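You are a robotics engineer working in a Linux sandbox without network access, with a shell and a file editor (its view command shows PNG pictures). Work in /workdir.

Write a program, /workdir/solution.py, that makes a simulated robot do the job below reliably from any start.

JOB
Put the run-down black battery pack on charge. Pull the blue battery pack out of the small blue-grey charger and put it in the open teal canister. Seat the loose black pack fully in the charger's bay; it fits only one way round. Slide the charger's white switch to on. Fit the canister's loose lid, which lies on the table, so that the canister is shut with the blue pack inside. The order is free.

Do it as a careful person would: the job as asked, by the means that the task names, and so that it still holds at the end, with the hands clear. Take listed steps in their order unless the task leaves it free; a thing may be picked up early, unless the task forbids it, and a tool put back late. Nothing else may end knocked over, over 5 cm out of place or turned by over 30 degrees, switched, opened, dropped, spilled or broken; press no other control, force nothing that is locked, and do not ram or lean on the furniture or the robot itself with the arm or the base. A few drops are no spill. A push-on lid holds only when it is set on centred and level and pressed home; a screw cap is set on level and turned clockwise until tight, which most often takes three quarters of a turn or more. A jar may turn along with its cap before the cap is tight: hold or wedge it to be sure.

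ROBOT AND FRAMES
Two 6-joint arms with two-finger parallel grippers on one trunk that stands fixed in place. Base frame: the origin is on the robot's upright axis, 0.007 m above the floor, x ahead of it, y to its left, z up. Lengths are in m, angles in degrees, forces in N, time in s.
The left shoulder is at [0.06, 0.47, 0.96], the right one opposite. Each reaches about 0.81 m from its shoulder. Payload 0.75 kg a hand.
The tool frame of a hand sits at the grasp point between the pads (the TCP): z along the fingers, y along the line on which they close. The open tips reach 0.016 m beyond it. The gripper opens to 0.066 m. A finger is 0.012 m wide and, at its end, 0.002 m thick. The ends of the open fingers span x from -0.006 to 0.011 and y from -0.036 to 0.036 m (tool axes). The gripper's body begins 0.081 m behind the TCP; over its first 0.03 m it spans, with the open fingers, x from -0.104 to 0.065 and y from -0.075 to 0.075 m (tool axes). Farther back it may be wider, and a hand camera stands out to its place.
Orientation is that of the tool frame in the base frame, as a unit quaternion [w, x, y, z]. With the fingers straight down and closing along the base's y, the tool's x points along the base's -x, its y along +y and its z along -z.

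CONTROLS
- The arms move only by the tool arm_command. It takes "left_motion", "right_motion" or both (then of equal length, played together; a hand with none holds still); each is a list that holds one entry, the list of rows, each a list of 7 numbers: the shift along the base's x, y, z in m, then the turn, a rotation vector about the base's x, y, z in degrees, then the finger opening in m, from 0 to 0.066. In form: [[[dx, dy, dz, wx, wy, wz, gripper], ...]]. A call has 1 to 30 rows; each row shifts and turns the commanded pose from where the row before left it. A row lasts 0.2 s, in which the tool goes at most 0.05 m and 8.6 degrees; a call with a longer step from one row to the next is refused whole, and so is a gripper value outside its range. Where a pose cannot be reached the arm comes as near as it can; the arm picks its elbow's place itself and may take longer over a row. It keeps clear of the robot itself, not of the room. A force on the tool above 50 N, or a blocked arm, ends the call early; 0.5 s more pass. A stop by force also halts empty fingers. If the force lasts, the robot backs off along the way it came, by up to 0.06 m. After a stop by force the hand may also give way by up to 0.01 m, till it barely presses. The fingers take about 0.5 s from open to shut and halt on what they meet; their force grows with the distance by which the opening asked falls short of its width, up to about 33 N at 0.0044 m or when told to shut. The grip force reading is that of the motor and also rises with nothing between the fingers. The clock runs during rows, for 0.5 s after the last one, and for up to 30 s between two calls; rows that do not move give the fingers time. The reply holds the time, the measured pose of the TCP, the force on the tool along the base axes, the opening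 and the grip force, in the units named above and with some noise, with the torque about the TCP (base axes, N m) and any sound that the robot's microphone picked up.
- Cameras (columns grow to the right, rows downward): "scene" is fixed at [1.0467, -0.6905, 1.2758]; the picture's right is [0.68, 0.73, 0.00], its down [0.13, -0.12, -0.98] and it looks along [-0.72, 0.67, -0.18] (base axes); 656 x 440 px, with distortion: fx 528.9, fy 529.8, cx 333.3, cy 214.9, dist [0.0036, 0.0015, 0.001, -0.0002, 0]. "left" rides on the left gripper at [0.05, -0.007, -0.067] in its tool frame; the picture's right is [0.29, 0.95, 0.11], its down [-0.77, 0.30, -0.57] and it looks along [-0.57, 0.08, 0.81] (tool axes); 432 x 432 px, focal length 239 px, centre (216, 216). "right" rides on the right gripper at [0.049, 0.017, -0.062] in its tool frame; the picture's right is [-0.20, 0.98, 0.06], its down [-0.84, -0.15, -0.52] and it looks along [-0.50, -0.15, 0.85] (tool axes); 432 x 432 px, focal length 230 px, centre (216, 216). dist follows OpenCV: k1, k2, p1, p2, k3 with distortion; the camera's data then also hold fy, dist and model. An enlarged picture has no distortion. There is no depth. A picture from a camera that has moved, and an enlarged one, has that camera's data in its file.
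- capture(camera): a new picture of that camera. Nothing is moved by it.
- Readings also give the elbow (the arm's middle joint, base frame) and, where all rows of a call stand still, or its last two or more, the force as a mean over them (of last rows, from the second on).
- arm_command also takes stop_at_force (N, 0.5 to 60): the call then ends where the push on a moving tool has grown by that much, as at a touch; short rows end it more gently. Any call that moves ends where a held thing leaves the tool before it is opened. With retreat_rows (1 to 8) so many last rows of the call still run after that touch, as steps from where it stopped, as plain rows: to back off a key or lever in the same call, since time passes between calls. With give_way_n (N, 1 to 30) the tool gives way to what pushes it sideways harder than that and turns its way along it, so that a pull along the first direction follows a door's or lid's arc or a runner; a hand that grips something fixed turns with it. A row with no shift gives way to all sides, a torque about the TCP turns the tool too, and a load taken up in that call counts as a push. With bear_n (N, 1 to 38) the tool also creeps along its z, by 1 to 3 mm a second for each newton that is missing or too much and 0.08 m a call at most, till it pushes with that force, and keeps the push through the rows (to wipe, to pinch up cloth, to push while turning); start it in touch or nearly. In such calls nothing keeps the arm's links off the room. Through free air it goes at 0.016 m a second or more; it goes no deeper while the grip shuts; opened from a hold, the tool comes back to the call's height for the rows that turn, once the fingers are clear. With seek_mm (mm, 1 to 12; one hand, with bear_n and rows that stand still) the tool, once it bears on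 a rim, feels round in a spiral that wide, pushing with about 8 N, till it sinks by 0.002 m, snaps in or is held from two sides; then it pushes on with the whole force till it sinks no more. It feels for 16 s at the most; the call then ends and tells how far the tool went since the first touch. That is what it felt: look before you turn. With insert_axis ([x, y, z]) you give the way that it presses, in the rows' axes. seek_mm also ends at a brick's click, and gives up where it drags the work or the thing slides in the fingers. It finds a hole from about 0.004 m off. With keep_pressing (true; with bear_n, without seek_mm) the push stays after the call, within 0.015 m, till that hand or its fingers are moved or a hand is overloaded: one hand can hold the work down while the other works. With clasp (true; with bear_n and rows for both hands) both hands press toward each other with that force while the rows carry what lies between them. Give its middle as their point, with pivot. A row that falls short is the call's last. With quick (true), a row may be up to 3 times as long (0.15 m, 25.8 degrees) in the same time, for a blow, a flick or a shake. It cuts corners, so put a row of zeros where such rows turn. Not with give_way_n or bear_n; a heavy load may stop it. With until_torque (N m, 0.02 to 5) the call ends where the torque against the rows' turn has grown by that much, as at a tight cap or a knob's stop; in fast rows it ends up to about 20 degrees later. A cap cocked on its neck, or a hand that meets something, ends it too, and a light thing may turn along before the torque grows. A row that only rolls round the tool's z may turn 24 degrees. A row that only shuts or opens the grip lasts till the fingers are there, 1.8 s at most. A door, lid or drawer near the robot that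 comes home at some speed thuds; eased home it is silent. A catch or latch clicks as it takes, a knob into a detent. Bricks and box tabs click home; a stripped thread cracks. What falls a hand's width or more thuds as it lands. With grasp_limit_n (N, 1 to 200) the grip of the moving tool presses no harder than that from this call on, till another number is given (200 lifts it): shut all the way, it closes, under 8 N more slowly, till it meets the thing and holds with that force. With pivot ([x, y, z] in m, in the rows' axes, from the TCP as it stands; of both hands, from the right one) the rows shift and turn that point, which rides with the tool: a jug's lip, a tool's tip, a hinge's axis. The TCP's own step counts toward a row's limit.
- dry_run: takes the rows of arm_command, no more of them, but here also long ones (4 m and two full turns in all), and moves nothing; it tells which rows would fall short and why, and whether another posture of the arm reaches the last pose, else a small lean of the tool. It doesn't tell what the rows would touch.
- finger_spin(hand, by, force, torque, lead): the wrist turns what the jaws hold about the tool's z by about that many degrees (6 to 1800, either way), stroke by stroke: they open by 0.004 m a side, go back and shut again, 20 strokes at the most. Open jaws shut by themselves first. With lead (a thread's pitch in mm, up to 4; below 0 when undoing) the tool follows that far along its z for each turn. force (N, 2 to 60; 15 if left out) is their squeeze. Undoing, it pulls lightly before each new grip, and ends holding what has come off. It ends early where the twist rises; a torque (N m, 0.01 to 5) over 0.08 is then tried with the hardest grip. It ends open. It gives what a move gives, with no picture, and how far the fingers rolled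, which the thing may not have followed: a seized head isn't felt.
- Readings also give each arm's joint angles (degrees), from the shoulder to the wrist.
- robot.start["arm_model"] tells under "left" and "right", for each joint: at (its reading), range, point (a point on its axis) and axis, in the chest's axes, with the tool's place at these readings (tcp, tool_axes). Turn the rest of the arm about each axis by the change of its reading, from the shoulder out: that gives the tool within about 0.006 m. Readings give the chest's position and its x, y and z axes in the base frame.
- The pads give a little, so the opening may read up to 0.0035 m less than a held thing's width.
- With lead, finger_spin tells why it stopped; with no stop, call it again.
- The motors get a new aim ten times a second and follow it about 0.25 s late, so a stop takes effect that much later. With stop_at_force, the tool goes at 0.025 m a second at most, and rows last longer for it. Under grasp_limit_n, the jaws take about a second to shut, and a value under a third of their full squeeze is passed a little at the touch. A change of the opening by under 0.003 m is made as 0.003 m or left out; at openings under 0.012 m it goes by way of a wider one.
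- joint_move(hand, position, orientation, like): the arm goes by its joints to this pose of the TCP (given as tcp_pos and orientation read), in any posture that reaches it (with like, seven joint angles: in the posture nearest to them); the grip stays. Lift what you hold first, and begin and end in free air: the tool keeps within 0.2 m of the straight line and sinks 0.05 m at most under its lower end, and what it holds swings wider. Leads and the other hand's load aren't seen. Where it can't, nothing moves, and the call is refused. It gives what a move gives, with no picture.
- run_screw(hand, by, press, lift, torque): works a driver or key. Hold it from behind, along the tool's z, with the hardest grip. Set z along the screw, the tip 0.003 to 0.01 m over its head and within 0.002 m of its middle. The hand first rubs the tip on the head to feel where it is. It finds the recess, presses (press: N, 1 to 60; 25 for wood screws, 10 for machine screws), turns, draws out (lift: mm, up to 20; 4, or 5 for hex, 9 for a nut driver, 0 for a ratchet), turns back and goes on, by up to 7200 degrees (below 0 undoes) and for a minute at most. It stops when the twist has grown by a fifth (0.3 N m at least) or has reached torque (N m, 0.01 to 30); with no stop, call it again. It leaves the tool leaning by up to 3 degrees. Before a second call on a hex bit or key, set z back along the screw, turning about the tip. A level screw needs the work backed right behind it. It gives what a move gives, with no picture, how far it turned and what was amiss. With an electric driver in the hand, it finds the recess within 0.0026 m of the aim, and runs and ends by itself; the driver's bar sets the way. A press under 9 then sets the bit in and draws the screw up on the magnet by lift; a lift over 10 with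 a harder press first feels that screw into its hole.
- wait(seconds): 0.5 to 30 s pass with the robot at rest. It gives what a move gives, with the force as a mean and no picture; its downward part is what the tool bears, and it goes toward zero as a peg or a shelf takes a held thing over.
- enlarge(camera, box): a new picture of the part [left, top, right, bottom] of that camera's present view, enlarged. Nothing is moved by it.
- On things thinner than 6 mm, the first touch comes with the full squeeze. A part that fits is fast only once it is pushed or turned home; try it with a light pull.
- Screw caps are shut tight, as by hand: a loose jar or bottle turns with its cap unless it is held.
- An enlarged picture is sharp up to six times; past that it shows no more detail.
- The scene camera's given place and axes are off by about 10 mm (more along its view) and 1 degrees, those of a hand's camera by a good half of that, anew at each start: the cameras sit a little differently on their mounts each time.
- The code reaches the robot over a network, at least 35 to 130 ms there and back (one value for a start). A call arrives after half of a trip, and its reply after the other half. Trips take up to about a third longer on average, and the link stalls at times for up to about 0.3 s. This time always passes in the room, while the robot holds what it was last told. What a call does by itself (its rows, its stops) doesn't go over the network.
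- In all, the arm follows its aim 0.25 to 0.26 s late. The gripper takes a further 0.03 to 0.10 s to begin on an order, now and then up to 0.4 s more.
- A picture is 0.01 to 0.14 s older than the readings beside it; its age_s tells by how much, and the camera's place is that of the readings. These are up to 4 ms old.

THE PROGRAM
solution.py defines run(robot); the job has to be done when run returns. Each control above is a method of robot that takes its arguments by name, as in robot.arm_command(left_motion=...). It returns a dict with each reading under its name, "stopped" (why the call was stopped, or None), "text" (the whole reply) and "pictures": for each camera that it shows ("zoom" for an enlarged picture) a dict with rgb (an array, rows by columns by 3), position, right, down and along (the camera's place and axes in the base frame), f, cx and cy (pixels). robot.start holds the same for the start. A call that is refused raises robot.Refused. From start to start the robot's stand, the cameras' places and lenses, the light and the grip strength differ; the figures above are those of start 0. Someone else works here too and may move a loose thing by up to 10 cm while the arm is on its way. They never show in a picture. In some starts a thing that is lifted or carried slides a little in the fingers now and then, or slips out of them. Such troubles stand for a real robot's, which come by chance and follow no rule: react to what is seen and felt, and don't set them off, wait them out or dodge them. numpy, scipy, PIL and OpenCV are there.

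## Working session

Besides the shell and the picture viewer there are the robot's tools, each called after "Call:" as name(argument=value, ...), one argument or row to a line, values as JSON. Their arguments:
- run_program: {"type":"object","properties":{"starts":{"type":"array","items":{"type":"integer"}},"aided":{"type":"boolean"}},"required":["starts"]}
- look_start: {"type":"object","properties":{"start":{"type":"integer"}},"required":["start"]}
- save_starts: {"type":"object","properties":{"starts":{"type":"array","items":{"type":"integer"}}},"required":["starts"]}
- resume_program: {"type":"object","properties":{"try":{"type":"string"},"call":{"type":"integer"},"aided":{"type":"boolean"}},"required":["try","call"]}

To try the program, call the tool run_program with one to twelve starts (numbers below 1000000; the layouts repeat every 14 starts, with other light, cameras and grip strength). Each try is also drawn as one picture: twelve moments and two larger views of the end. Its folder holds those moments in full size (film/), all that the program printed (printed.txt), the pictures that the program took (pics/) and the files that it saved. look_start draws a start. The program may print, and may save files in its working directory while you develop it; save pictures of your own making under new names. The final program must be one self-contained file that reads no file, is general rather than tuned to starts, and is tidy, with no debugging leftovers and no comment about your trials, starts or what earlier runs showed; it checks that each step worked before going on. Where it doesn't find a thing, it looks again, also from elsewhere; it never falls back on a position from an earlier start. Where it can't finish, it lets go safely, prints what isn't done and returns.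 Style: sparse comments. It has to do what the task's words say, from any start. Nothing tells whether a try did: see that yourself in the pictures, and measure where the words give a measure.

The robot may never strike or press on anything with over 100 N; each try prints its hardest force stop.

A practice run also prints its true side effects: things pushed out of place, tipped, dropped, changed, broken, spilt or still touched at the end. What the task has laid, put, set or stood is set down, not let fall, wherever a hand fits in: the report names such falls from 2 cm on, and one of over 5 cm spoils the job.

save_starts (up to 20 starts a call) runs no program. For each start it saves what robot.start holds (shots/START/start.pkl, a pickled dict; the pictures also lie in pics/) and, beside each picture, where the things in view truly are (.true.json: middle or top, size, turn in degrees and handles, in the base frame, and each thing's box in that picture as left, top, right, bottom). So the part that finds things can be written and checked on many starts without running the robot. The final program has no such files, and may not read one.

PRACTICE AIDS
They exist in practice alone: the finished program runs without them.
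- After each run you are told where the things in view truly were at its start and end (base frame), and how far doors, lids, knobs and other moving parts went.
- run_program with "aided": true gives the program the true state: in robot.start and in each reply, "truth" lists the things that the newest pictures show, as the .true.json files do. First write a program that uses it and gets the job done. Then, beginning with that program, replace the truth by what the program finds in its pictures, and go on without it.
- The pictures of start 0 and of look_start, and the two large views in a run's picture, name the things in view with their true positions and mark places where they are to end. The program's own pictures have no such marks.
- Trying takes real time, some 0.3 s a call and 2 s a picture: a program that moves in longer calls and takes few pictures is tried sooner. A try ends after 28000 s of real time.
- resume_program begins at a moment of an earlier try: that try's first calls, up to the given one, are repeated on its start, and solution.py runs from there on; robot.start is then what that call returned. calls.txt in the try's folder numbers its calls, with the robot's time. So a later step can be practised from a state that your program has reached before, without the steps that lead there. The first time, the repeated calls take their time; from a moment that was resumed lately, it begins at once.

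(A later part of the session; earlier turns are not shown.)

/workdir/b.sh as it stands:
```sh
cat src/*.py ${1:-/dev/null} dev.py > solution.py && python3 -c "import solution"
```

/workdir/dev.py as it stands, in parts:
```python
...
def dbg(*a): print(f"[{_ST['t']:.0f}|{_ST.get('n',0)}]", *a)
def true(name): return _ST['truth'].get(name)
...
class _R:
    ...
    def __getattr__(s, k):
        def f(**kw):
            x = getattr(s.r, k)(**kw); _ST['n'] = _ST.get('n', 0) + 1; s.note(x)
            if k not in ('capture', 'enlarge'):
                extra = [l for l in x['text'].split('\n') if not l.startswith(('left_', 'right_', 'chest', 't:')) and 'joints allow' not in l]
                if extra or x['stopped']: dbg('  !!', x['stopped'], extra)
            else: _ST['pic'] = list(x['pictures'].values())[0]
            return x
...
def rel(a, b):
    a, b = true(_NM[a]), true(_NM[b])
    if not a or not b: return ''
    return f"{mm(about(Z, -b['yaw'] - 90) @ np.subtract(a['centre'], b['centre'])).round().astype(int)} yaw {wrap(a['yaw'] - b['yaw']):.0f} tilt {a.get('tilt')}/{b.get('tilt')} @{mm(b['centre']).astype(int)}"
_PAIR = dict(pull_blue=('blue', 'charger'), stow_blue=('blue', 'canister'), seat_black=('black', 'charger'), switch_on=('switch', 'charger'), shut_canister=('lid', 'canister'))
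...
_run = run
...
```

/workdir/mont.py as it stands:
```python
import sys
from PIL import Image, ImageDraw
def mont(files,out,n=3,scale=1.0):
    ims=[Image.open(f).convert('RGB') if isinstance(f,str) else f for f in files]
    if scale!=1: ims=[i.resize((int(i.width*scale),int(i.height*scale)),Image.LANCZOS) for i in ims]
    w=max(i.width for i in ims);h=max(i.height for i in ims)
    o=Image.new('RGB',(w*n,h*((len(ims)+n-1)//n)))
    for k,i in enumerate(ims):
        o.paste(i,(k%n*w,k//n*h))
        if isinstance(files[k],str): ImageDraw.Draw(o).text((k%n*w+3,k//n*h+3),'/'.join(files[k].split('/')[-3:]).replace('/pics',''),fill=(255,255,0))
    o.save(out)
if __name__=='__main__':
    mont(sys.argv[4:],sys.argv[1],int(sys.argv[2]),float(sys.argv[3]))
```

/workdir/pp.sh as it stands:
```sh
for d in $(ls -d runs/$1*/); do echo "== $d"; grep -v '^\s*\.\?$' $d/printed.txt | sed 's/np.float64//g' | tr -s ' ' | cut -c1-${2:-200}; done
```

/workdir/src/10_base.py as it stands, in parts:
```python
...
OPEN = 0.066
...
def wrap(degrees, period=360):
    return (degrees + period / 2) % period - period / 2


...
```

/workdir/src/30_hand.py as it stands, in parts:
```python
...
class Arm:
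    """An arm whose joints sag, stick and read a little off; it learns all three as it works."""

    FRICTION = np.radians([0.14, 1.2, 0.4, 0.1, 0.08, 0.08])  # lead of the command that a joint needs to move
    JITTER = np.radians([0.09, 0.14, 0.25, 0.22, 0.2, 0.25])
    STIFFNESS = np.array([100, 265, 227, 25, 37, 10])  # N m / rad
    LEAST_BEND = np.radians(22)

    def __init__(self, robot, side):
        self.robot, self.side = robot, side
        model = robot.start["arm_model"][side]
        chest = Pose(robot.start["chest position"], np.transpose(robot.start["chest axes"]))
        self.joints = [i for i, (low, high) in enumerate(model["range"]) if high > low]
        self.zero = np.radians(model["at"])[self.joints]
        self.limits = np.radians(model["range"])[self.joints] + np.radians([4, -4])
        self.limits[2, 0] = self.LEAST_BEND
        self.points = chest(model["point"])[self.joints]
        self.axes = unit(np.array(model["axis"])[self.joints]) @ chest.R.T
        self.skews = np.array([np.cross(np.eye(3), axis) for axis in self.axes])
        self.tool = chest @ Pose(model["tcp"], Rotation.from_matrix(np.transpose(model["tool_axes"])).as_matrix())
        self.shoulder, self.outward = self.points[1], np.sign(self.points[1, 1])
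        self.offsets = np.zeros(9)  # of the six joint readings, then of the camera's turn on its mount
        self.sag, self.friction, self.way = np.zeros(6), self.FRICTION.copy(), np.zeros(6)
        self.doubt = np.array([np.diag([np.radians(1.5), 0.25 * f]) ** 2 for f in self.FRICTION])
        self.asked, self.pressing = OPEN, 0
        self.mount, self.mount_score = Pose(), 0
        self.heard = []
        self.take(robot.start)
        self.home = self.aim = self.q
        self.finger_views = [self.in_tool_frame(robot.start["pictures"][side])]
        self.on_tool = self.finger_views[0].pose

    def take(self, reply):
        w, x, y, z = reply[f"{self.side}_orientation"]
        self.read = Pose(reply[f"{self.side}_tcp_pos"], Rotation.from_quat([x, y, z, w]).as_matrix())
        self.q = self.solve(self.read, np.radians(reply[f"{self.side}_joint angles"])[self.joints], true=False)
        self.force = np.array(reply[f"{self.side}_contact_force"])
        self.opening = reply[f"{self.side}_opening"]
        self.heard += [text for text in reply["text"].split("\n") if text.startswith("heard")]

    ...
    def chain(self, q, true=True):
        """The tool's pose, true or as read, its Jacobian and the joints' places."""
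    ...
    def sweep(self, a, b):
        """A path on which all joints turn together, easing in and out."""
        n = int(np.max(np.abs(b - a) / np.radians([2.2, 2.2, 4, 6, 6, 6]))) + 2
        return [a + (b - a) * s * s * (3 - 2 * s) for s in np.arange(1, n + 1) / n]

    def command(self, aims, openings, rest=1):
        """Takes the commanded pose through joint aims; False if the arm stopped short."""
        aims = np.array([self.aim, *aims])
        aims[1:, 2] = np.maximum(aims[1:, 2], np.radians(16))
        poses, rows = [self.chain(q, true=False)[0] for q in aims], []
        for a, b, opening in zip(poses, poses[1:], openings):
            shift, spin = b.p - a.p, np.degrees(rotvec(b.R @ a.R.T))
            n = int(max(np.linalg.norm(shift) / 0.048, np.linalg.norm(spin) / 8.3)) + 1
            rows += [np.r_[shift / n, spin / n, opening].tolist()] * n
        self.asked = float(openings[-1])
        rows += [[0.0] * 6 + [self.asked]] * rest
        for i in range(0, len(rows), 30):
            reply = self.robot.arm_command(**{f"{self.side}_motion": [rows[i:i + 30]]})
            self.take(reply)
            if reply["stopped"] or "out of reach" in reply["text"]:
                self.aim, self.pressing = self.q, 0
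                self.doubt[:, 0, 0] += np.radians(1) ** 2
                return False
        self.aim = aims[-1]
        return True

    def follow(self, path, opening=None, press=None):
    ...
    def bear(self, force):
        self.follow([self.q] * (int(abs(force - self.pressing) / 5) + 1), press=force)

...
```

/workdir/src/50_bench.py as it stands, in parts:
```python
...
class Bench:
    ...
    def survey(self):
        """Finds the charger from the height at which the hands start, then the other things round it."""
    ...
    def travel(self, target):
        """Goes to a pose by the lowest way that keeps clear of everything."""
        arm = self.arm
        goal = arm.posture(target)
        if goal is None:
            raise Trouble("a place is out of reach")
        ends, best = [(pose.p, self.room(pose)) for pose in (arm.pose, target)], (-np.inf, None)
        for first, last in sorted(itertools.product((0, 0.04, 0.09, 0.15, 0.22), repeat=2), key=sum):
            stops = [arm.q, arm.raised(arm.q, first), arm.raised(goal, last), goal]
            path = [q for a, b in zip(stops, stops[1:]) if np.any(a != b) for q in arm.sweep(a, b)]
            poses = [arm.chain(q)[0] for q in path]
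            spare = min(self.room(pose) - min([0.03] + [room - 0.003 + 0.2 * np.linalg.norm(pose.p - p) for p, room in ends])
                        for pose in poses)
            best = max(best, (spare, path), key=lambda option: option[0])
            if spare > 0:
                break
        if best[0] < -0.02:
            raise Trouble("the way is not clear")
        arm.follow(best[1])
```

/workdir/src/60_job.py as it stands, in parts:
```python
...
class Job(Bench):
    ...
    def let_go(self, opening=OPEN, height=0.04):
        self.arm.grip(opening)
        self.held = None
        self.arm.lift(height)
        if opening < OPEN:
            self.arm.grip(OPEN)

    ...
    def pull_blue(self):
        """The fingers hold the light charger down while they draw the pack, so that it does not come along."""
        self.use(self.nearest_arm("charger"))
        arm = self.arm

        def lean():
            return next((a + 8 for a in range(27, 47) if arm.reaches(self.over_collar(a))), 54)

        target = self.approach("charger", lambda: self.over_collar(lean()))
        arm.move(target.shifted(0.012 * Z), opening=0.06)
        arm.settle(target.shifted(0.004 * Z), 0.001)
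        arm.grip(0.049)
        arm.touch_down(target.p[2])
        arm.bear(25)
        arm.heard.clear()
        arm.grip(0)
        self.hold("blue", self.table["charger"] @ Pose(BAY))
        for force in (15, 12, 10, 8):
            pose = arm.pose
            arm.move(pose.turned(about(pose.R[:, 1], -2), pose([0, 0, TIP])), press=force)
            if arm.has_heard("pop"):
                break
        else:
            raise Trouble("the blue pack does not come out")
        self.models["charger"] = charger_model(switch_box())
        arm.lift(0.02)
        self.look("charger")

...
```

```bash
cd /workdir && cat tools.py && ls runs | tail -8 && ls runs/016_start15 && cat runs/016_start15/calls.txt | cut -c1-220 | tail -30 && ./pp.sh 016 220
```

```text
import glob,pickle,json,sys,os
exec(''.join(open(f).read() for f in sorted(glob.glob('/workdir/src/*.py'))))
from PIL import Image
from mont import mont
np.set_printoptions(precision=4,suppress=True,linewidth=200)
def loadpic(f):
    p=json.load(open(f.replace('.png','.json')));p['rgb']=np.array(Image.open(f).convert('RGB'));return p
def draw(view,items,k=2,crop=None,text=None):
    im=cv2.resize(view.rgb,None,fx=k,fy=k,interpolation=cv2.INTER_CUBIC);allp=[]
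    for n,(m,p) in enumerate(items):
        if p is None: continue
        e=m.edges(p.inv()(view.pose.p));uv=view.project(p(e[:,:3]));ok=view.shows(uv)
        for u,o in zip(uv,ok):
            if np.abs(u).max()<3000: cv2.circle(im,tuple(int(round(x)) for x in (u+0.5)*k-0.5),1 if k>1 else 0,[(255,0,0),(255,255,0),(255,0,255),(0,255,0)][n%4] if o else (0,0,255),-1)
        allp+=list(uv[ok])
    if crop and allp:
        c=((np.min(allp,0)+np.max(allp,0))/2*k).astype(int);x=int(np.clip(c[0]-crop//2,0,max(0,im.shape[1]-crop)));y=int(np.clip(c[1]-crop//2,0,max(0,im.shape[0]-crop)));im=np.ascontiguousarray(im[y:y+crop,x:x+crop])
    if text: cv2.putText(im,text,(3,14),0,0.45,(255,255,0),1)
    return Image.fromarray(im)
def tpose(truth,name,mid=False):
    for t in truth or []:
        if t['name']==name: return Pose([t['centre'][0],t['centre'][1],t['centre'][2] if mid else t['foot_top_z'][0]],about(Z,t['yaw']+90))
014_start8
014_start9
015_start14
015_start15
015_start3
015_start5
016_start14
016_start15
calls.txt
film
film.png
log.pkl
pics
printed.txt
solution.py
5 18.6 s arm_command
6 18.7 s capture
7 21.2 s arm_command
8 22.2 s arm_command
9 23.3 s arm_command
10 24.5 s arm_command
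11 26.5 s arm_command
12 27.8 s arm_command
13 28.9 s arm_command
14 30.0 s arm_command
15 31.0 s arm_command
16 32.4 s arm_command
17 34.4 s arm_command
18 34.4 s capture
19 40.5 s arm_command
20 42.3 s arm_command
21 43.9 s arm_command
22 45.0 s arm_command
23 48.0 s arm_command
24 54.8 s arm_command
25 61.4 s arm_command
26 62.8 s arm_command
27 62.8 s capture
28 64.6 s arm_command
29 65.8 s arm_command
30 66.8 s arm_command
31 68.0 s arm_command
32 69.6 s arm_command
33 69.7 s capture
34 73.7 s arm_command
== runs/016_start14/
[10|3] look#0 charger : charg 0.91/2[3 2 3]
[10|4] look#1 canister,lid,black : charg 0.90/0[4 1 4] lid 0.97/1[ 3 -1 7] black 0.85/0[2 0 8]
[10|5] look#2 canister : charg 0.90/1[2 0 8] lid 0.97/0[ 2 -3 8] black 0.90/2[ 3 0 10]
[18|7] look#3 canister : charg 0.89/1[ 1 2 10] black 0.92/4[3 0 7]
[21|9] look#4 canister : charg 0.85/0[ 2 -1 5] black 0.94/6[3 0 5]
[25|11] look#5 canister : charg 0.88/4[2 3 6] black 0.78/4[4 1 4] canis 0.97/0[ 4 -1 4]
[25|11] STEP pull_blue
[32|13] look#6 charger : charg 0.90/4[4 2 1]
[39|18] settle [ 1.2 0.1 -2.4] o59.8 z942.4 L35 F1 [20 1 29] yaw 0 tilt 0/0 @[597 165 912]
[40|19] grip 0.049 o49.0 z942.9 L35 F0 [20 1 29] yaw 0 tilt 0/0 @[597 165 912]
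[41|20] touch_down -1.4 o49.0 z939.4 L35 F7 [20 1 29] yaw 0 tilt 0/0 @[597 165 912]
[43|21] !! stopped in row 7 (left hand): the force on the tool passed its limit at 50 N (the readings are from after the stop); the commanded pose is now the measured one ['stops so far: 1, the hardest at 50 N', 'stopped
[43|21] bear 25 o49.0 z939.3 L35 F-3 [20 1 29] yaw 0 tilt 0/0 @[595 166 912]
[43|21] TROUBLE the arm was stopped
[43|21] cpu 7.5 pics 7
Traceback (most recent call last):
 File "solution.py", line 1255, in run
 try: _run(_R(robot))
 ~~~~^^^^^^^^^^^
 File "solution.py", line 1177, in run
 step()
 ~~~~^^
 File "solution.py", line 1247, in g
 try: return f(s, *a)
 ~^^^^^^^
 File "solution.py", line 1018, in pull_blue
 arm.bear(25)
 ~~~~~~~~^^^^
 File "solution.py", line 1237, in g
 try: return f(s, *a, **k)
 ~^^^^^^^^^^^^
 File "solution.py", line 629, in bear
 self.follow([self.q] * (int(abs(force - self.pressing) / 5) + 1), press=force)
 ~~~~~~~~~~~^^^^^^^^^^^^^^^^^^^^^^^^^^^^^^^^^^^^^^^^^^^^^^^^^^^^^^^^^^^^^^^^^^^
 File "solution.py", line 597, in follow
 raise Trouble("the arm was stopped")
<run_path>.Trouble: the arm was stopped
== runs/016_start15/
[10|3] look#0 charger : charg 0.94/1[1 4 0]
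[10|4] look#1 canister,lid,black : charg 0.94/0[1 4 1] canis 0.99/0[-5 0 3] lid 0.95/0[-6 5 3] black 0.95/0[ 2 -2 2]
[10|4] STEP pull_blue
[19|6] look#2 charger : charg 0.96/1[1 0 3]
[22|8] settle [-0.6 0.1 1.3] o59.0 z946.6 L35 F5 [20 0 30] yaw 0 tilt 0/0 @[ 590 -219 911]
[23|9] grip 0.049 o49.0 z943.9 L35 F5 [20 0 30] yaw 0 tilt 0/0 @[ 590 -219 911]
[24|10] touch_down -0.5 o49.1 z940.8 L35 F9 [20 0 30] yaw 0 tilt 0/0 @[ 590 -219 911]
[26|11] bear 25 o49.1 z940.7 L34 F31 [20 -1 30] yaw 0 tilt 0/0 @[ 586 -220 911]
[28|12] !! stopped in row 2 (right hand): the force on the tool passed its limit at 50 N (the readings are from after the stop); the commanded pose is now the measured one ['stops so far: 1, the hardest at 50 N', 'stoppe
[28|12] grip 0 o42.1 z940.5 L34 F0 [20 0 30] yaw 0 tilt 0/0 @[ 585 -221 911]
[29|13] !! None ['stops so far: 1, the hardest at 50 N']
[30|14] !! None ['stops so far: 1, the hardest at 50 N']
[31|15] !! None ['heard: pop', 'stops so far: 1, the hardest at 50 N']
[32|16] !! None ['stops so far: 1, the hardest at 50 N']
[32|16] bear 0 o42.1 z943.5 L30 F-1 [21 0 33] yaw -1 tilt 2/0 @[ 584 -222 911]
[34|17] !! None ['stops so far: 1, the hardest at 50 N']
[34|17] lift 0.02 o41.9 z972.9 L32 F-9 [25 2 61] yaw -2 tilt 4/0 @[ 585 -221 911]
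[34|18] look#3 charger : HELD 0.88 d[-3.4 0.3 -4.6] r[-1.1 0.5 1. ] tilt 4/4
[34|18] STEP stow_blue
[40|19] !! None ['stops so far: 1, the hardest at 50 N']
[42|20] !! None ['stops so far: 1, the hardest at 50 N']
[42|20] settle [-1.2 0.5 -1.5] o41.9 z909.3 L33 F6 [ 17 -184 -52] yaw 10 tilt 3/0 @[468 -45 960]
[44|21] !! None ['stops so far: 1, the hardest at 50 N']
[44|21] touch_down 6.2 o41.9 z909.0 L34 F17 [ 19 -183 -52] yaw 10 tilt 4/0 @[468 -45 960]
[45|22] !! None ['stops so far: 1, the hardest at 50 N']
[45|22] grip 0.066 o65.3 z909.2 L35 F12 [ 20 -183 -53] yaw 10 tilt 0/0 @[468 -45 960]
[48|23] !! None ['stops so far: 1, the hardest at 50 N']
[48|23] lift 0.04 o66.1 z955.0 L36 F-8 [ 20 -183 -53] yaw 10 tilt 0/0 @[468 -45 960]
[55|24] !! None ['stops so far: 1, the hardest at 50 N']
[61|25] !! None ['stops so far: 1, the hardest at 50 N']
[63|26] !! None ['stops so far: 1, the hardest at 50 N']
[63|27] look#4 blue : blue 0.99/0[4 1 3] black 0.88/3[ 2 -2 1]
[65|28] !! None ['stops so far: 1, the hardest at 50 N']
[66|29] !! None ['stops so far: 1, the hardest at 50 N']
[67|30] !! None ['stops so far: 1, the hardest at 50 N']
[67|30] settle [-0.8 0.8 0.4] o45.0 z930.3 L8 F6 [ 20 -183 -53] yaw 10 tilt 0/0 @[468 -45 960]
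[68|31] !! None ['stops so far: 1, the hardest at 50 N']
[68|31] grip 0 o22.9 z930.2 L8 F2 [ 20 -183 -53] yaw 10 tilt 1/0 @[468 -45 960]
[70|32] !! None ['stops so far: 1, the hardest at 50 N']
[70|32] lift 0.015 o22.9 z942.8 L8 F-9 [ 21 -184 -40] yaw 10 tilt 0/0 @[468 -45 960]
[70|33] look#5 : HELD 0.98 d[-0.3 -0.2 0.1] r[-0.5 -0.7 -0. ] tilt 1/0
[74|34] !! None ['right hand out of reach, approached as far as the arm can: row 15 (row 15: the arm is stretched; short by 0.008 m and 1.0 degrees)', 'stops so far: 1, the hardest at 50 N']
[74|34] TROUBLE the arm was stopped
[74|34] cpu 7.2 pics 6
Traceback (most recent call last):
 File "solution.py", line 1255, in run
 try: _run(_R(robot))
 ~~~~^^^^^^^^^^^
 File "solution.py", line 1177, in run
 step()
 ~~~~^^
 File "solution.py", line 1247, in g
 try: return f(s, *a)
 ~^^^^^^^
 File "solution.py", line 1082, in stow_blue
 self.approach("canister", lambda: next(iter(self.way_in(self.bearing("canister") + 15 * side)), None), 0.015)
 ~~~~~~~~~~~~~^^^^^^^^^^^^^^^^^^^^^^^^^^^^^^^^^^^^^^^^^^^^^^^^^^^^^^^^^^^^^^^^^^^^^^^^^^^^^^^^^^^^^^^^^^^^^^^^
 File "solution.py", line 933, in approach
 self.travel(hover)
 ~~~~~~~~~~~^^^^^^^
 File "solution.py", line 955, in travel
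 arm.follow(best[1])
 ~~~~~~~~~~^^^^^^^^^
 File "solution.py", line 597, in follow
 raise Trouble("the arm was stopped")
<run_path>.Trouble: the arm was stopped
```

View /workdir/runs/016_start15/film.png

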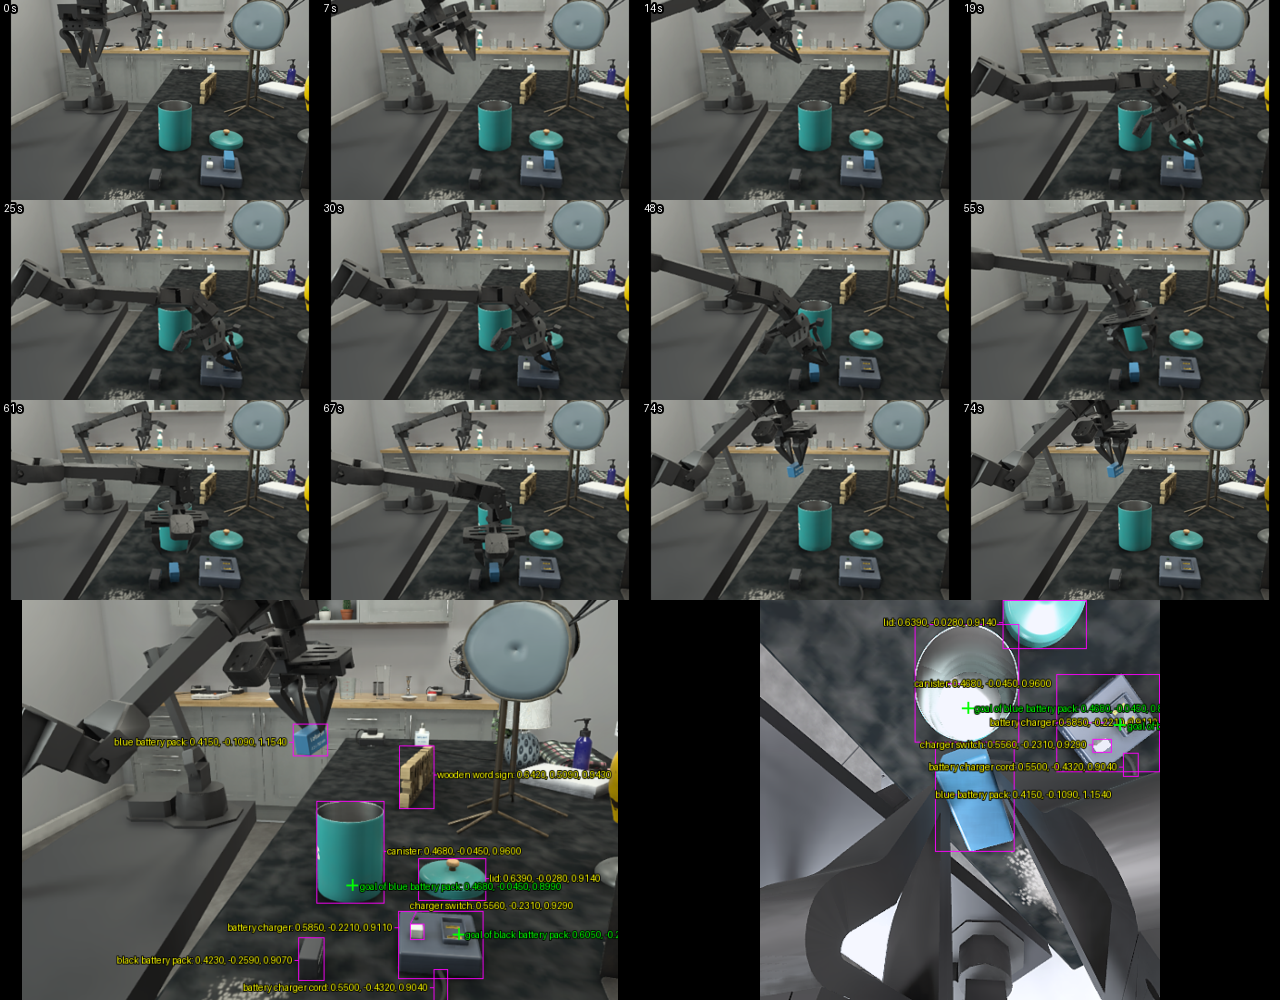

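```bash
cd /workdir && python3 - <<'E'
import pickle,json
s=pickle.load(open('shots/15/start.pkl','rb'))
print(s['text'])
print(s['arm_model']['right'])
import glob
f=glob.glob('shots/15/pics/*scene*.true.json')[0]
print(json.dumps(json.load(open(f)))[:3000])
E
ls runs/016_start15/film; grep -h "stopped in row" runs/016_start14/printed.txt | cut -c1-900
```

```text
t: 0.0
left_tcp_pos: [0.2999, 0.4702, 1.1573]
left_orientation: [-0.004, 0.001, 1.0, -0.001]
left_contact_force: [1.1, -0.3, 0.6]
left_torque: [0.02, -0.04, 0.01]
left_opening: 0.0661
left_finger_force: 0.0
left_joint angles: [-0.1, -19.3, 0.0, 91.0, 0.1, 108.9, -0.2]
left_elbow: [0.0169, 0.4701, 1.2628]
right_tcp_pos: [0.3005, -0.291, 1.2146]
right_orientation: [-0.004, 0.0, 1.0, -0.003]
right_contact_force: [-1.0, 0.1, -0.9]
right_torque: [0.0, 0.0, -0.02]
right_opening: 0.0661
right_finger_force: 0.0
right_joint angles: [36.6, -3.2, 0.0, 62.9, 0.0, 120.9, 36.6]
right_elbow: [0.094, -0.4439, 1.2629]
chest position: [-0.0001, 0.0001, 0.96]
chest axes: [[1.0, 0.0, 0.0], [0.0, 1.0, 0.0], [0.0, 0.0, 1.0]]
{'at': [36.61, -3.18, 0.0, 62.86, 0.03, 120.9, 36.62], 'range': [[-175.0, 175.0], [-104.0, 70.0], [0.0, 0.0], [2.0, 178.0], [-175.0, 175.0], [-105.0, 126.0], [-175.0, 175.0]], 'point': [[0.06, -0.47, -0.0481], [0.06, -0.47, 0.0], [0.06, -0.47, 0.0], [0.0944, -0.4445, 0.3028], [0.2329, -0.3415, 0.4038], [0.3022, -0.29, 0.4543], [0.3014, -0.2906, 0.3495]], 'axis': [[0.0, 0.0, 1.0], [-0.5964, 0.8027, 0.0], [0.0, 0.0, 0.0], [-0.5964, 0.8027, 0.0], [0.6929, 0.5149, 0.5048], [-0.5966, 0.8025, 0.0004], [-0.0083, -0.0057, -0.9999]], 'slides': [False, False, False, False, False, False, False], 'tcp': [0.3006, -0.2911, 0.2546], 'tool_axes': [[-1.0, 0.0006, 0.0075], [0.0006, 1.0, -0.0057], [-0.0075, -0.0057, -1.0]]}
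{"time_s": 0.0, "things": [{"name": "battery charger", "centre": [0.59, -0.219, 0.911], "size": [0.1, 0.1, 0.038], "yaw": -96.0, "tilt": 0, "foot_top_z": [0.892, 0.93], "box": [417, 341, 510, 415]}, {"name": "blue battery pack", "centre": [0.61, -0.221, 0.941], "size": [0.046, 0.024, 0.03], "yaw": -96.0, "tilt": 0, "foot_top_z": [0.926, 0.956], "box": [467, 331, 492, 372]}, {"name": "canister", "centre": [0.468, -0.045, 0.96], "size": [0.106, 0.106, 0.135], "yaw": -96.0, "tilt": 0, "foot_top_z": [0.892, 1.027], "box": [324, 221, 398, 333]}, {"name": "black battery pack", "centre": [0.423, -0.259, 0.907], "size": [0.046, 0.024, 0.03], "yaw": -95.0, "tilt": 0, "foot_top_z": [0.892, 0.922], "box": [304, 371, 332, 418]}, {"name": "charger bay", "top": [0.61, -0.221, 0.926], "size": [0.048, 0.026], "yaw": -96.0}, {"name": "charger switch", "centre": [0.56, -0.228, 0.929], "handles": [[0.56, -0.228, 0.93]], "moves": "slides", "axis": [-0.11, -0.99, 0.0], "now": 0.0, "shut_open": [0.0, 0.014], "box": [430, 355, 445, 371]}, {"name": "wooden word sign", "centre": [0.642, 0.509, 0.943], "size": [0.295, 0.023, 0.102], "yaw": -109.0, "tilt": 0, "foot_top_z": [0.892, 0.994], "box": [415, 160, 453, 229]}, {"name": "battery charger cord", "centre": [0.553, -0.43, 0.904], "corners": [[0.574, -0.539, 0.943], [0.584, -0.27, 0.9], [0.584, -0.27, 0.9], [0.544, -0.541, 0.911]], "top_z": 0.949, "box": [455, 405, 472, 448]}]}
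00_0s.png
01_7s.png
02_14s.png
03_19s.png
04_25s.png
05_30s.png
06_48s.png
07_55s.png
08_61s.png
09_67s.png
10_74s.png
11_74s.png
[43|21]   !! stopped in row 7 (left hand): the force on the tool passed its limit at 50 N (the readings are from after the stop); the commanded pose is now the measured one ['stops so far: 1, the hardest at 50 N', 'stopped in row 7 (left hand): the force on the tool passed its limit at 50 N (the readings are from after the stop); the commanded pose is now the measured one']
```

```bash
cd /workdir && python3 - <<'E'
s=open('dev.py').read()
s=s.replace("""if not l.startswith(('left_', 'right_', 'chest', 't:')) and 'joints allow' not in l]
                if extra or x['stopped']: dbg('  !!', x['stopped'], extra)""","""if not l.startswith(('left_', 'right_', 'chest', 't:', 'stops so far')) and 'joints allow' not in l]
                if extra: dbg('  !!', ' | '.join(extra)[:260])""")
s=s.replace("""    try: _run(_R(robot))
    finally:""","""    try: _run(_R(robot))
    except Trouble as e: dbg('ENDED', e)
    except Exception as e:
        import traceback; dbg('CRASH', repr(e), [(f.name, f.lineno) for f in traceback.extract_tb(e.__traceback__)][-5:])
    finally:""")
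open('dev.py','w').write(s)
E
cat > main.py <<'E'
def run(robot):
    job = Job(robot); job.survey(); arm = job.arm
    base = arm.aim.copy(); d = np.radians([5, -5, 10, 5, 5, 5])
    def cycle(tag):
        arm.command(arm.sweep(arm.aim, base + d), [OPEN] * 20); arm.command(arm.sweep(arm.aim, base), [OPEN] * 20)
        a = np.degrees(arm.aim - arm.q).round(2)
        arm.command([arm.aim], [OPEN], 2)
        dbg(tag, a, np.degrees(arm.aim - arm.q).round(2))
    cycle('a'); cycle('b')
    for k in range(2):
        arm.take(robot.arm_command(**{f"{arm.side}_motion": [[[-0.01, 0.01, 0.01, 1, 2, 0, OPEN]]]}))
        P = arm.chain(arm.aim, False)[0]; x, y, z, w = Rotation.from_matrix(P.R).as_quat()
        like = np.zeros(7); like[arm.joints] = np.degrees(arm.aim)
        r = robot.joint_move(hand=arm.side, position=P.p.tolist(), orientation=[w, x, y, z], like=like.tolist()); arm.take(r)
        dbg('jm', np.degrees(arm.aim - arm.q).round(2))
        cycle('c'); cycle('d')
E
./b.sh main.py
```

```text
(no output)
```

Call:
run_program(
  starts=[15],
  aided=true,
)

```text
start 15: the program ran to its end; ended at 44 s after 26 calls; force stops 0; side effects: none; picture: runs/017_start15/film.png
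truly, at the start (base frame, m): battery charger middle [0.59, -0.219, 0.911], turned -96.0 degrees; blue battery pack middle [0.61, -0.221, 0.941], turned -96.0 degrees; canister middle [0.468, -0.045, 0.96], turned -96.0 degrees; black battery pack middle [0.423, -0.259, 0.907], turned -95.0 degrees; charger bay top [0.61, -0.221, 0.926], turned -96.0 degrees; charger switch middle [0.56, -0.228, 0.929], slid to 0.0 (shut 0.0, open 0.014); wooden word sign middle [0.642, 0.509, 0.943], turned -109.0 degrees; battery charger cord middle [0.553, -0.43, 0.904]
truly, at the end (base frame, m): battery charger middle [0.59, -0.219, 0.911], turned -96.0 degrees; blue battery pack middle [0.61, -0.221, 0.941], turned -96.0 degrees; canister middle [0.468, -0.045, 0.96], turned -96.0 degrees; black battery pack middle [0.423, -0.259, 0.907], turned -95.0 degrees; charger bay top [0.61, -0.221, 0.926], turned -96.0 degrees; charger switch middle [0.56, -0.228, 0.929], slid to 0.0 (shut 0.0, open 0.014); lid middle [0.639, -0.028, 0.914], turned -87.0 degrees; battery charger cord middle [0.553, -0.43, 0.904]; wooden word sign middle [0.642, 0.509, 0.943], turned -109.0 degrees
truly, parts that move: charger switch slides from 0 (shut) to 14 (open) mm: 0 at the start, 0 to 0 on the way, 0 at the end
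                                                                                                                                                                                                                                                                                                                                                                                                                                                                                                                                                                                                                                                                                                                                                                                                                                                                                                                                                                                                                                                                                                                                                                                                                                                                                                                                                                                                                                                                                                                                                                                                                                                                                                                                                                                                                                                                                                                                                                                                                                                                                                                                                                                                                                                                                                                                                                                                                                                                                                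                                                                                                  .
```

```bash
cd /workdir && ./pp.sh 017 300
```

```text
== runs/017_start15/
[10|3] look#0 charger : charg 0.94/1[1 4 0]
[10|4] look#1 canister,lid,black : charg 0.94/0[1 4 1] canis 0.99/0[-5 -1 3] lid 0.95/0[-6 5 3] black 0.95/0[ 2 -2 2]
[18|7] a [-0.29 -0.46 0.67 -0.13 -2.5 0.08] [-0.29 -0.46 0.67 -0.13 -2.5 0.08]
[23|10] b [-0.14 -0.8 1.83 -0.24 -3.03 0.47] [-0.14 -0.82 1.87 -0.23 -3.09 0.35]
[25|12] jm [-0.15 -2.27 0.5 -0.3 -0.6 0.08]
[29|15] c [-0.16 -0.4 -0.59 -0.22 -0.48 -0.25] [-0.11 -0.43 -0.56 -0.13 -0.25 -0.1 ]
[34|18] d [-0.02 -0.32 -0.17 -0.51 -0.91 0.16] [-0.02 -0.32 -0.17 -0.51 -0.91 0.16]
[35|20] jm [-0.08 -1.74 0.25 -0.53 -0.5 -0.18]
[40|23] c [-0.24 -0.29 -0.46 -0.22 -0.71 -0.13] [-0.24 -0.29 -0.46 -0.22 -0.71 -0.13]
[44|26] d [-0.44 0.07 -1.18 -0.09 -0.32 -0.57] [-0.44 0.13 -1.27 0.06 -0.08 -0.59]
[44|26] cpu 4.4 pics 2
```

```bash
cd /workdir
python3 - <<'E'
s=open('src/30_hand.py').read()
s=s.replace("""    JITTER =""","""    SAG = np.radians([0, -1.2, 0, 0, -0.5, 0])
    JITTER =""")
s=s.replace("""        self.sag, self.friction, self.way = np.zeros(6), self.FRICTION.copy(), np.zeros(6)
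        self.doubt = np.array([np.diag([np.radians(1.5), 0.25 * f]) ** 2 for f in self.FRICTION])
        self.asked, self.pressing = OPEN, 0
""","""        self.sag, self.friction, self.way = self.SAG.copy(), self.FRICTION.copy(), np.zeros(6)
        self.doubt = np.array([np.diag([0, 0.25 * f]) ** 2 for f in self.FRICTION])
        self.asked, self.pressing, self.adrift = OPEN, 0, True
""")
s=s.replace("""                self.aim, self.pressing = self.q, 0
                self.doubt[:, 0, 0] += np.radians(1) ** 2
                return False
        self.aim = aims[-1]
        return True
""","""                self.aim, self.pressing, self.adrift = self.q, 0, True
                self.doubt[:, 0, 0] += np.radians(1) ** 2
                return False
        self.aim = aims[-1]
        return True

    def anchor(self):
        \"\"\"Rows are relative and a stop loses track of the commanded pose; a joint move in free air sets it anew.\"\"\"
        aim, like = self.q + self.SAG, np.zeros(7)
        like[self.joints] = np.degrees(aim)
        pose = self.chain(aim, true=False)[0]
        try:
            reply = self.robot.joint_move(hand=self.side, position=pose.p.tolist(), like=like.tolist(),
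                                          orientation=np.roll(Rotation.from_matrix(pose.R).as_quat(), 1).tolist())
        except self.robot.Refused:
            return
        self.take(reply)
        self.aim, self.sag, self.adrift = aim, self.SAG.copy(), bool(reply["stopped"])
        self.doubt[:, 0, 0] += np.radians(0.7) ** 2
""")
open('src/30_hand.py','w').write(s)
s=open('src/50_bench.py').read()
s=s.replace("""        ends, best = [(pose.p""","""        if arm.adrift:
            arm.anchor()
        ends, best = [(pose.p""")
open('src/50_bench.py','w').write(s)
s=open('src/60_job.py').read()
s=s.replace("arm.bear(25)","arm.bear(14)").replace("for force in (15, 12, 10, 8):","for force in (12, 12, 10, 10, 8, 8):")
open('src/60_job.py','w').write(s)
E
cat > main.py <<'E'
def run(robot):
    job = Job(robot); job.survey()
    for step in (job.switch_on, job.shut_canister):
        try: step()
        except Trouble: job.let_go()
E
./b.sh main.py
```

```text
(no output)
```

Call:
run_program(
  starts=[15,14],
  aided=true,
)

```text
start 15: the program ran to its end; ended at 21 s after 9 calls; force stops 0; side effects: none; picture: runs/018_start15/film.png
truly, at the start (base frame, m): battery charger middle [0.59, -0.219, 0.911], turned -96.0 degrees; blue battery pack middle [0.61, -0.221, 0.941], turned -96.0 degrees; canister middle [0.468, -0.045, 0.96], turned -96.0 degrees; black battery pack middle [0.423, -0.259, 0.907], turned -95.0 degrees; charger bay top [0.61, -0.221, 0.926], turned -96.0 degrees; charger switch middle [0.56, -0.228, 0.929], slid to 0.0 (shut 0.0, open 0.014); wooden word sign middle [0.642, 0.509, 0.943], turned -109.0 degrees; battery charger cord middle [0.553, -0.43, 0.904]
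truly, at the end (base frame, m): battery charger middle [0.59, -0.219, 0.911], turned -96.0 degrees; blue battery pack middle [0.61, -0.221, 0.941], turned -96.0 degrees; canister middle [0.468, -0.045, 0.96], turned -96.0 degrees; black battery pack middle [0.423, -0.259, 0.907], turned -95.0 degrees; charger bay top [0.61, -0.221, 0.926], turned -96.0 degrees; charger switch middle [0.56, -0.228, 0.929], slid to 0.0 (shut 0.0, open 0.014); battery charger cord middle [0.553, -0.43, 0.904]; lid middle [0.639, -0.028, 0.914], turned -87.0 degrees; bookend middle [0.834, -0.271, 0.97], turned -101.0 degrees; wooden word sign middle [0.642, 0.509, 0.943], turned -109.0 degrees
truly, parts that move: charger switch slides from 0 (shut) to 14 (open) mm: 0 at the start, 0 to 0 on the way, 0 at the end
                                                                                                                                                                                                                                                                                                                                                                                                                                                                                                                                                                                                                                                                                                                                                                                                                                                                                                                                                                                                                                                                                                                                                                                                                                                                                                                                                                                                                                                                                                                                                                                                                                                     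                                                                                                                                                                                                                                                                                                                                                                                                                                                                                                                                                                                                                                                                                                                                                                                                                                                                                                                                             .

start 14: the program ran to its end; ended at 40 s after 19 calls; force stops 0; side effects: none; picture: runs/018_start14/film.png
truly, at the start (base frame, m): battery charger middle [0.597, 0.165, 0.912], turned -95.0 degrees; blue battery pack middle [0.617, 0.164, 0.941], turned -95.0 degrees; canister middle [0.471, 0.337, 0.96], turned -95.0 degrees; black battery pack middle [0.389, 0.108, 0.908], turned -112.0 degrees; charger bay top [0.617, 0.164, 0.927], turned -95.0 degrees; charger switch middle [0.568, 0.156, 0.93], slid to 0.0 (shut 0.0, open 0.014)
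truly, at the end (base frame, m): battery charger middle [0.597, 0.165, 0.912], turned -95.0 degrees; blue battery pack middle [0.617, 0.164, 0.941], turned -95.0 degrees; canister middle [0.471, 0.337, 0.96], turned -95.0 degrees; black battery pack middle [0.389, 0.108, 0.908], turned -112.0 degrees; charger bay top [0.617, 0.164, 0.927], turned -95.0 degrees; charger switch middle [0.568, 0.156, 0.93], slid to 0.0 (shut 0.0, open 0.014); battery charger cord middle [0.565, -0.046, 0.905]; succulent middle [0.734, -0.016, 0.948], turned 112.0 degrees; lid middle [0.653, 0.352, 0.915], turned -110.0 degrees; pen pot middle [0.775, 0.274, 0.946], turned 83.0 degrees; battery charger plug middle [0.619, -0.158, 0.933], turned -95.0 degrees
truly, parts that move: charger switch slides from 0 (shut) to 14 (open) mm: 0 at the start, 0 to 0 on the way, 0 at the end
                                                                                                                                                                                                                                                                                                                                                                                                                                                                                                                                                                                                                                                                                                                                                                                                                                                                                                                                                                                                                                                                                                                                                                                                                                                                                                                                                                                                                                                                                                                                                                                     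                                                                                                                                                                                                                                                                                                                                                                                                                                                                                                                                                                                                                                                                                                                                                                                                                                                                                                                                                                                                             .
```

```bash
cd /workdir && ./pp.sh 018 220
```

```text
== runs/018_start14/
[11|4] look#0 charger : charg 0.89/1[ 2 5 -1]
[11|5] look#1 canister,lid,black : charg 0.89/2[2 3 0] lid 0.96/1[0 1 3] black 0.83/1[1 3 6]
[11|6] look#2 canister : charg 0.89/1[0 2 6] lid 0.96/0[0 0 6] black 0.83/1[1 1 7]
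[19|8] look#3 canister : charg 0.88/1[-2 2 8] black 0.92/4[1 1 5]
[22|10] look#4 canister : charg 0.86/1[ 1 -2 5] black 0.91/14[2 0 5]
[26|12] look#5 canister : charg 0.87/5[1 3 6] black 0.74/3[3 2 4] canis 0.97/0[ 2 -1 4]
[26|12] STEP switch_on
[33|14] look#6 charger : charg 0.85/2[3 1 2]
[40|19] CRASH KeyError('yaw') [('run', 1198), ('g', 1269), ('switch_on', 1153), ('g', 1262), ('rel', 1254)]
[40|19] cpu 7.5 pics 7
== runs/018_start15/
[10|4] look#0 charger : charg 0.92/1[ 1 0 -2]
[10|5] look#1 canister,lid,black : charg 0.93/0[ 1 1 -1] canis 0.99/0[-6 -4 2] lid 0.95/0[-7 1 1] black 0.96/0[ 1 -6 0]
[10|5] STEP switch_on
[18|7] look#2 charger : charg 0.90/5[1 1 1] lid 0.83/0[-2 1 1] black 0.90/1[ 2 0 -1]
[21|9] CRASH KeyError('yaw') [('run', 1198), ('g', 1269), ('switch_on', 1153), ('g', 1262), ('rel', 1254)]
[21|9] cpu 4.7 pics 3
```

```bash
cd /workdir && python3 - <<'E'
s=open('dev.py').read()
s=s.replace("""yaw {wrap(a['yaw'] - b['yaw']):.0f} tilt""","""{'now ' + str(a['now']) if 'now' in a else 'yaw %.0f' % wrap(a['yaw'] - b['yaw'])} tilt""")
open('dev.py','w').write(s)
E
./b.sh main.py
```

```text
(no output)
```

Call:
run_program(
  starts=[15,14],
  aided=true,
)

```text
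start 15: the program ran to its end; ended at 77 s after 40 calls; force stops 1, the hardest at 50 N; side effects: none; picture: runs/019_start15/film.png
truly, at the start (base frame, m): battery charger middle [0.59, -0.219, 0.911], turned -96.0 degrees; blue battery pack middle [0.61, -0.221, 0.941], turned -96.0 degrees; canister middle [0.468, -0.045, 0.96], turned -96.0 degrees; black battery pack middle [0.423, -0.259, 0.907], turned -95.0 degrees; charger bay top [0.61, -0.221, 0.926], turned -96.0 degrees; charger switch middle [0.56, -0.228, 0.929], slid to 0.0 (shut 0.0, open 0.014); wooden word sign middle [0.642, 0.509, 0.943], turned -109.0 degrees; battery charger cord middle [0.553, -0.43, 0.904]
truly, at the end (base frame, m): battery charger middle [0.583, -0.229, 0.911], turned -88.0 degrees; blue battery pack middle [0.603, -0.229, 0.941], turned -88.0 degrees; canister middle [0.468, -0.045, 0.96], turned -96.0 degrees; black battery pack middle [0.423, -0.259, 0.907], turned -95.0 degrees; charger bay top [0.603, -0.229, 0.926], turned -88.0 degrees; charger switch middle [0.556, -0.256, 0.929], slid to 0.014 (shut 0.0, open 0.014); lid middle [0.468, -0.045, 1.035], turned -81.0 degrees; wooden word sign middle [0.642, 0.509, 0.943], turned -109.0 degrees; battery charger cord middle [0.553, -0.437, 0.904]
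truly, parts that move: charger switch slides from 0 (shut) to 14 (open) mm: 0 at the start, 0 to 14 on the way, 14 at the end; pig spring turns from -25 (shut) to 25 (open) degrees: -0 at the start, -0 to -0 on the way, -0 at the end; yellow pig body turns from -22 (shut) to 22 (open) degrees: 0 at the start, 0 to 0 on the way, 0 at the end
                                                                                                                                                                                                                                                                                                                                                                                                                                                                                                                                                                                                                                                                                                                                                                                                                                                                                                                                                                                                                                                                                                                                                                                                                                                                                                                                                                                                                                                                                                                                                                                                                                                                                                                                                                                                                                                                                                                                                                                                                                                                                                                                        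                                                                                                                                                                                                                                                                                                                                                                                                                                                          .

start 14: the program ran to its end; ended at 100 s after 48 calls; force stops 1, the hardest at 50 N; side effects: none; picture: runs/019_start14/film.png
truly, at the start (base frame, m): battery charger middle [0.597, 0.165, 0.912], turned -95.0 degrees; blue battery pack middle [0.617, 0.164, 0.941], turned -95.0 degrees; canister middle [0.471, 0.337, 0.96], turned -95.0 degrees; black battery pack middle [0.389, 0.108, 0.908], turned -112.0 degrees; charger bay top [0.617, 0.164, 0.927], turned -95.0 degrees; charger switch middle [0.568, 0.156, 0.93], slid to 0.0 (shut 0.0, open 0.014)
truly, at the end (base frame, m): battery charger middle [0.597, 0.167, 0.912], turned -95.0 degrees; blue battery pack middle [0.617, 0.165, 0.941], turned -95.0 degrees; canister middle [0.472, 0.337, 0.96], turned -97.0 degrees; black battery pack middle [0.389, 0.108, 0.908], turned -112.0 degrees; charger bay top [0.617, 0.165, 0.927], turned -95.0 degrees; charger switch middle [0.567, 0.143, 0.93], slid to 0.014 (shut 0.0, open 0.014); lid middle [0.472, 0.337, 1.036], turned -115.0 degrees; pen pot middle [0.775, 0.274, 0.946], turned 83.0 degrees
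truly, parts that move: charger switch slides from 0 (shut) to 14 (open) mm: 0 at the start, 0 to 14 on the way, 14 at the end
                                                                                                                                                                                                                                                                                                                                                                                                                                                                                                                                                                                                                                                                                                                                                                                                                                                                                                                                                                                                                                                                                                                                                                                                                                                                                                                                                                                                                                                                                                                                                                                                                                                                                                                                                                                                                                                                                                                                                                                                                                                                                                                                                                                                                                                                                                                                                                 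                                                                                                                                                                                                                                 .
```

```bash
cd /workdir && ./pp.sh 019 220
```

```text
== runs/019_start14/
[11|4] look#0 charger : charg 0.90/1[ 2 5 -1]
[11|5] look#1 canister,lid,black : charg 0.89/1[2 3 0] lid 0.97/1[0 1 4] black 0.84/1[2 6 6]
[11|6] look#2 canister : charg 0.90/1[0 2 7] lid 0.98/0[0 0 7] black 0.84/0[2 5 7]
[19|8] look#3 canister : charg 0.89/3[-3 2 6] black 0.92/2[1 4 5]
[22|10] look#4 canister : charg 0.86/2[0 0 5] black 0.95/14[1 1 4]
[26|12] look#5 canister : charg 0.88/4[0 3 4] black 0.73/3[3 3 4] canis 0.96/0[2 0 4]
[26|12] STEP switch_on
[33|14] look#6 charger : charg 0.86/2[4 2 2]
[38|17] settle [ 0.2 -0.7 -1.9] o58.1 z935.0 L36 F1 [-28 -12 18] now 0.0 tilt None/0 @[597 165 912]
[38|18] look#7 : charg 0.87/5[4 2 0]
[40|19] !! heard: click
[41|20] grip 0.027 o35.4 z936.4 L35 F0 [-28 -26 18] now 0.014 tilt None/0 @[597 167 912]
[43|21] grip 0.045 o45.6 z936.0 L35 F-2 [-28 -26 18] now 0.014 tilt None/0 @[597 167 912]
[46|22] lift 0.04 o45.6 z968.3 L35 F-6 [-28 -26 18] now 0.014 tilt None/0 @[597 167 912]
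[48|23] grip 0.066 o66.0 z966.8 L35 F-4 [-28 -26 18] now 0.014 tilt None/0 @[597 167 912]
[48|24] look#8 charger : charg 0.90/3[4 0 0]
[48|24] STEP shut_canister
[68|28] look#9 lid : lid 0.97/1[ 6 1 -1]
[71|30] settle [ 0.5 -0.4 1. ] o40.5 z938.6 L30 F7 [180 31 -45] yaw -15 tilt 0/0 @[471 337 960]
[73|31] grip 0 o20.1 z937.7 L30 F9 [180 31 -45] yaw -16 tilt 0/0 @[471 337 960]
[74|32] lift 0.015 o20.1 z951.2 L30 F-8 [183 31 -32] yaw -15 tilt 0/0 @[471 337 960]
[74|33] look#10 : HELD 0.91 d[ 1.1 -0.1 -1.9] r[-0. -0.7 -0. ] tilt 1/0
[80|35] look#11 : HELD 0.92 d[-0. 0.1 -0.1] r[ 0. -0. 0.] tilt 1/1 charg 0.82/7[4 0 0] black 0.81/2[4 3 0]
[88|41] settle [0.4 0. 2.3] o20.1 z1078.3 L31 F-5 [-1 1 95] yaw -19 tilt 1/0 @[471 337 960]
[90|42] !! heard: snap
[90|42] touch_down 0.1 o20.1 z1059.1 L31 F17 [ 0 0 76] yaw -18 tilt 0/0 @[472 337 960]
[92|43] bear 6 o20.1 z1059.0 L31 F15 [ 0 0 76] yaw -18 tilt 0/0 @[472 337 960]
[93|44] bear 14 o20.1 z1059.1 L31 F28 [ 0 0 76] yaw -18 tilt 0/0 @[472 337 960]
[94|45] bear 22 o20.1 z1058.1 L30 F34 [-1 1 76] yaw -18 tilt 1/1 @[470 337 961]
[96|46] !! stopped in row 3 (left hand): the force on the tool passed its limit at 50 N (the readings are from after the stop); the commanded pose is now the measured one
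[96|46] bear 30 o20.1 z1058.2 L30 F-1 [-3 1 76] yaw -18 tilt 2/2 @[469 338 962]
[96|46] TROUBLE the arm was stopped
[97|47] grip 0.066 o66.0 z1058.3 L30 F-1 [ 0 0 76] yaw -18 tilt 0/0 @[472 337 960]
[100|48] lift 0.04 o66.0 z1106.8 L31 F-10 [ 0 0 76] yaw -18 tilt 0/0 @[472 337 960]
[100|48] cpu 11.2 pics 12
== runs/019_start15/
[11|4] look#0 charger : charg 0.93/1[2 2 0]
[11|5] look#1 canister,lid,black : charg 0.93/1[2 3 1] canis 0.99/0[-5 -2 3] lid 0.92/0[-6 3 3] black 0.96/1[ 2 -4 2]
[11|5] STEP switch_on
[18|7] look#2 charger : charg 0.90/4[1 1 2] lid 0.82/0[-1 1 2] black 0.92/2[ 2 0 -1]
[23|10] settle [-0.1 0.4 0.9] o58.0 z933.9 L35 F2 [-29 -12 18] now 0.0 tilt None/0 @[ 590 -219 911]
[23|11] look#3 : charg 0.86/1[ 1 1 -1]
[26|12] !! heard: click | stopped in row 5 (right hand): the held thing left the tool; the commanded pose is now the measured one
[26|12] TROUBLE the arm was stopped
[27|13] grip 0.066 o65.3 z947.3 L38 F2 [-28 -26 18] now 0.014 tilt None/0 @[ 583 -229 911]
[30|14] lift 0.04 o66.1 z999.7 L39 F-9 [-28 -26 18] now 0.014 tilt None/0 @[ 583 -229 911]
[30|14] STEP shut_canister
[46|19] look#4 lid : lid 0.95/3[ 1 1 -1]
[50|22] settle [-0.1 -1.1 -0.2] o40.0 z934.3 L48 F0 [168 35 -46] yaw 9 tilt 0/0 @[468 -45 960]
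[51|23] grip 0 o19.4 z934.2 L48 F0 [168 34 -46] yaw 9 tilt 0/0 @[468 -45 960]
[53|24] lift 0.015 o19.4 z949.5 L48 F-7 [168 34 -31] yaw 9 tilt 0/0 @[468 -45 960]
[53|25] look#5 : HELD 0.89 d[-0.1 0.3 -0.5] r[0.1 1.1 0.1] tilt 1/0
[59|27] look#6 : HELD 0.91 d[-0.2 0.3 -0.1] r[ 0.1 -0.1 0.1] tilt 0/1
[66|33] settle [2. 1.9 2.2] o19.4 z1076.4 L47 F4 [ 1 3 95] yaw 16 tilt 2/0 @[468 -45 960]
[68|34] touch_down 0.3 o19.4 z1057.4 L48 F10 [ 0 1 77] yaw 15 tilt 2/1 @[469 -44 960]
[69|35] !! heard: snap
[69|35] bear 6 o19.4 z1056.0 L48 F15 [ 1 0 75] yaw 15 tilt 1/0 @[468 -45 960]
[70|36] bear 14 o19.4 z1054.9 L47 F25 [-1 0 76] yaw 15 tilt 1/1 @[468 -46 960]
[71|37] bear 22 o20.0 z1053.8 L46 F35 [-2 -2 76] yaw 15 tilt 2/2 @[467 -47 961]
[73|38] !! stopped in row 3 (right hand): the force on the tool passed its limit at 50 N (the readings are from after the stop); the commanded pose is now the measured one
[73|38] bear 30 o20.0 z1055.4 L45 F-0 [-4 -4 75] yaw 15 tilt 4/4 @[465 -49 963]
[73|38] TROUBLE the arm was stopped
[74|39] grip 0.066 o65.7 z1055.7 L45 F-4 [ 0 0 75] yaw 15 tilt 0/0 @[468 -45 960]
[77|40] lift 0.04 o65.7 z1112.2 L47 F-9 [ 0 0 75] yaw 15 tilt 0/0 @[468 -45 960]
[77|40] cpu 6.9 pics 7
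```

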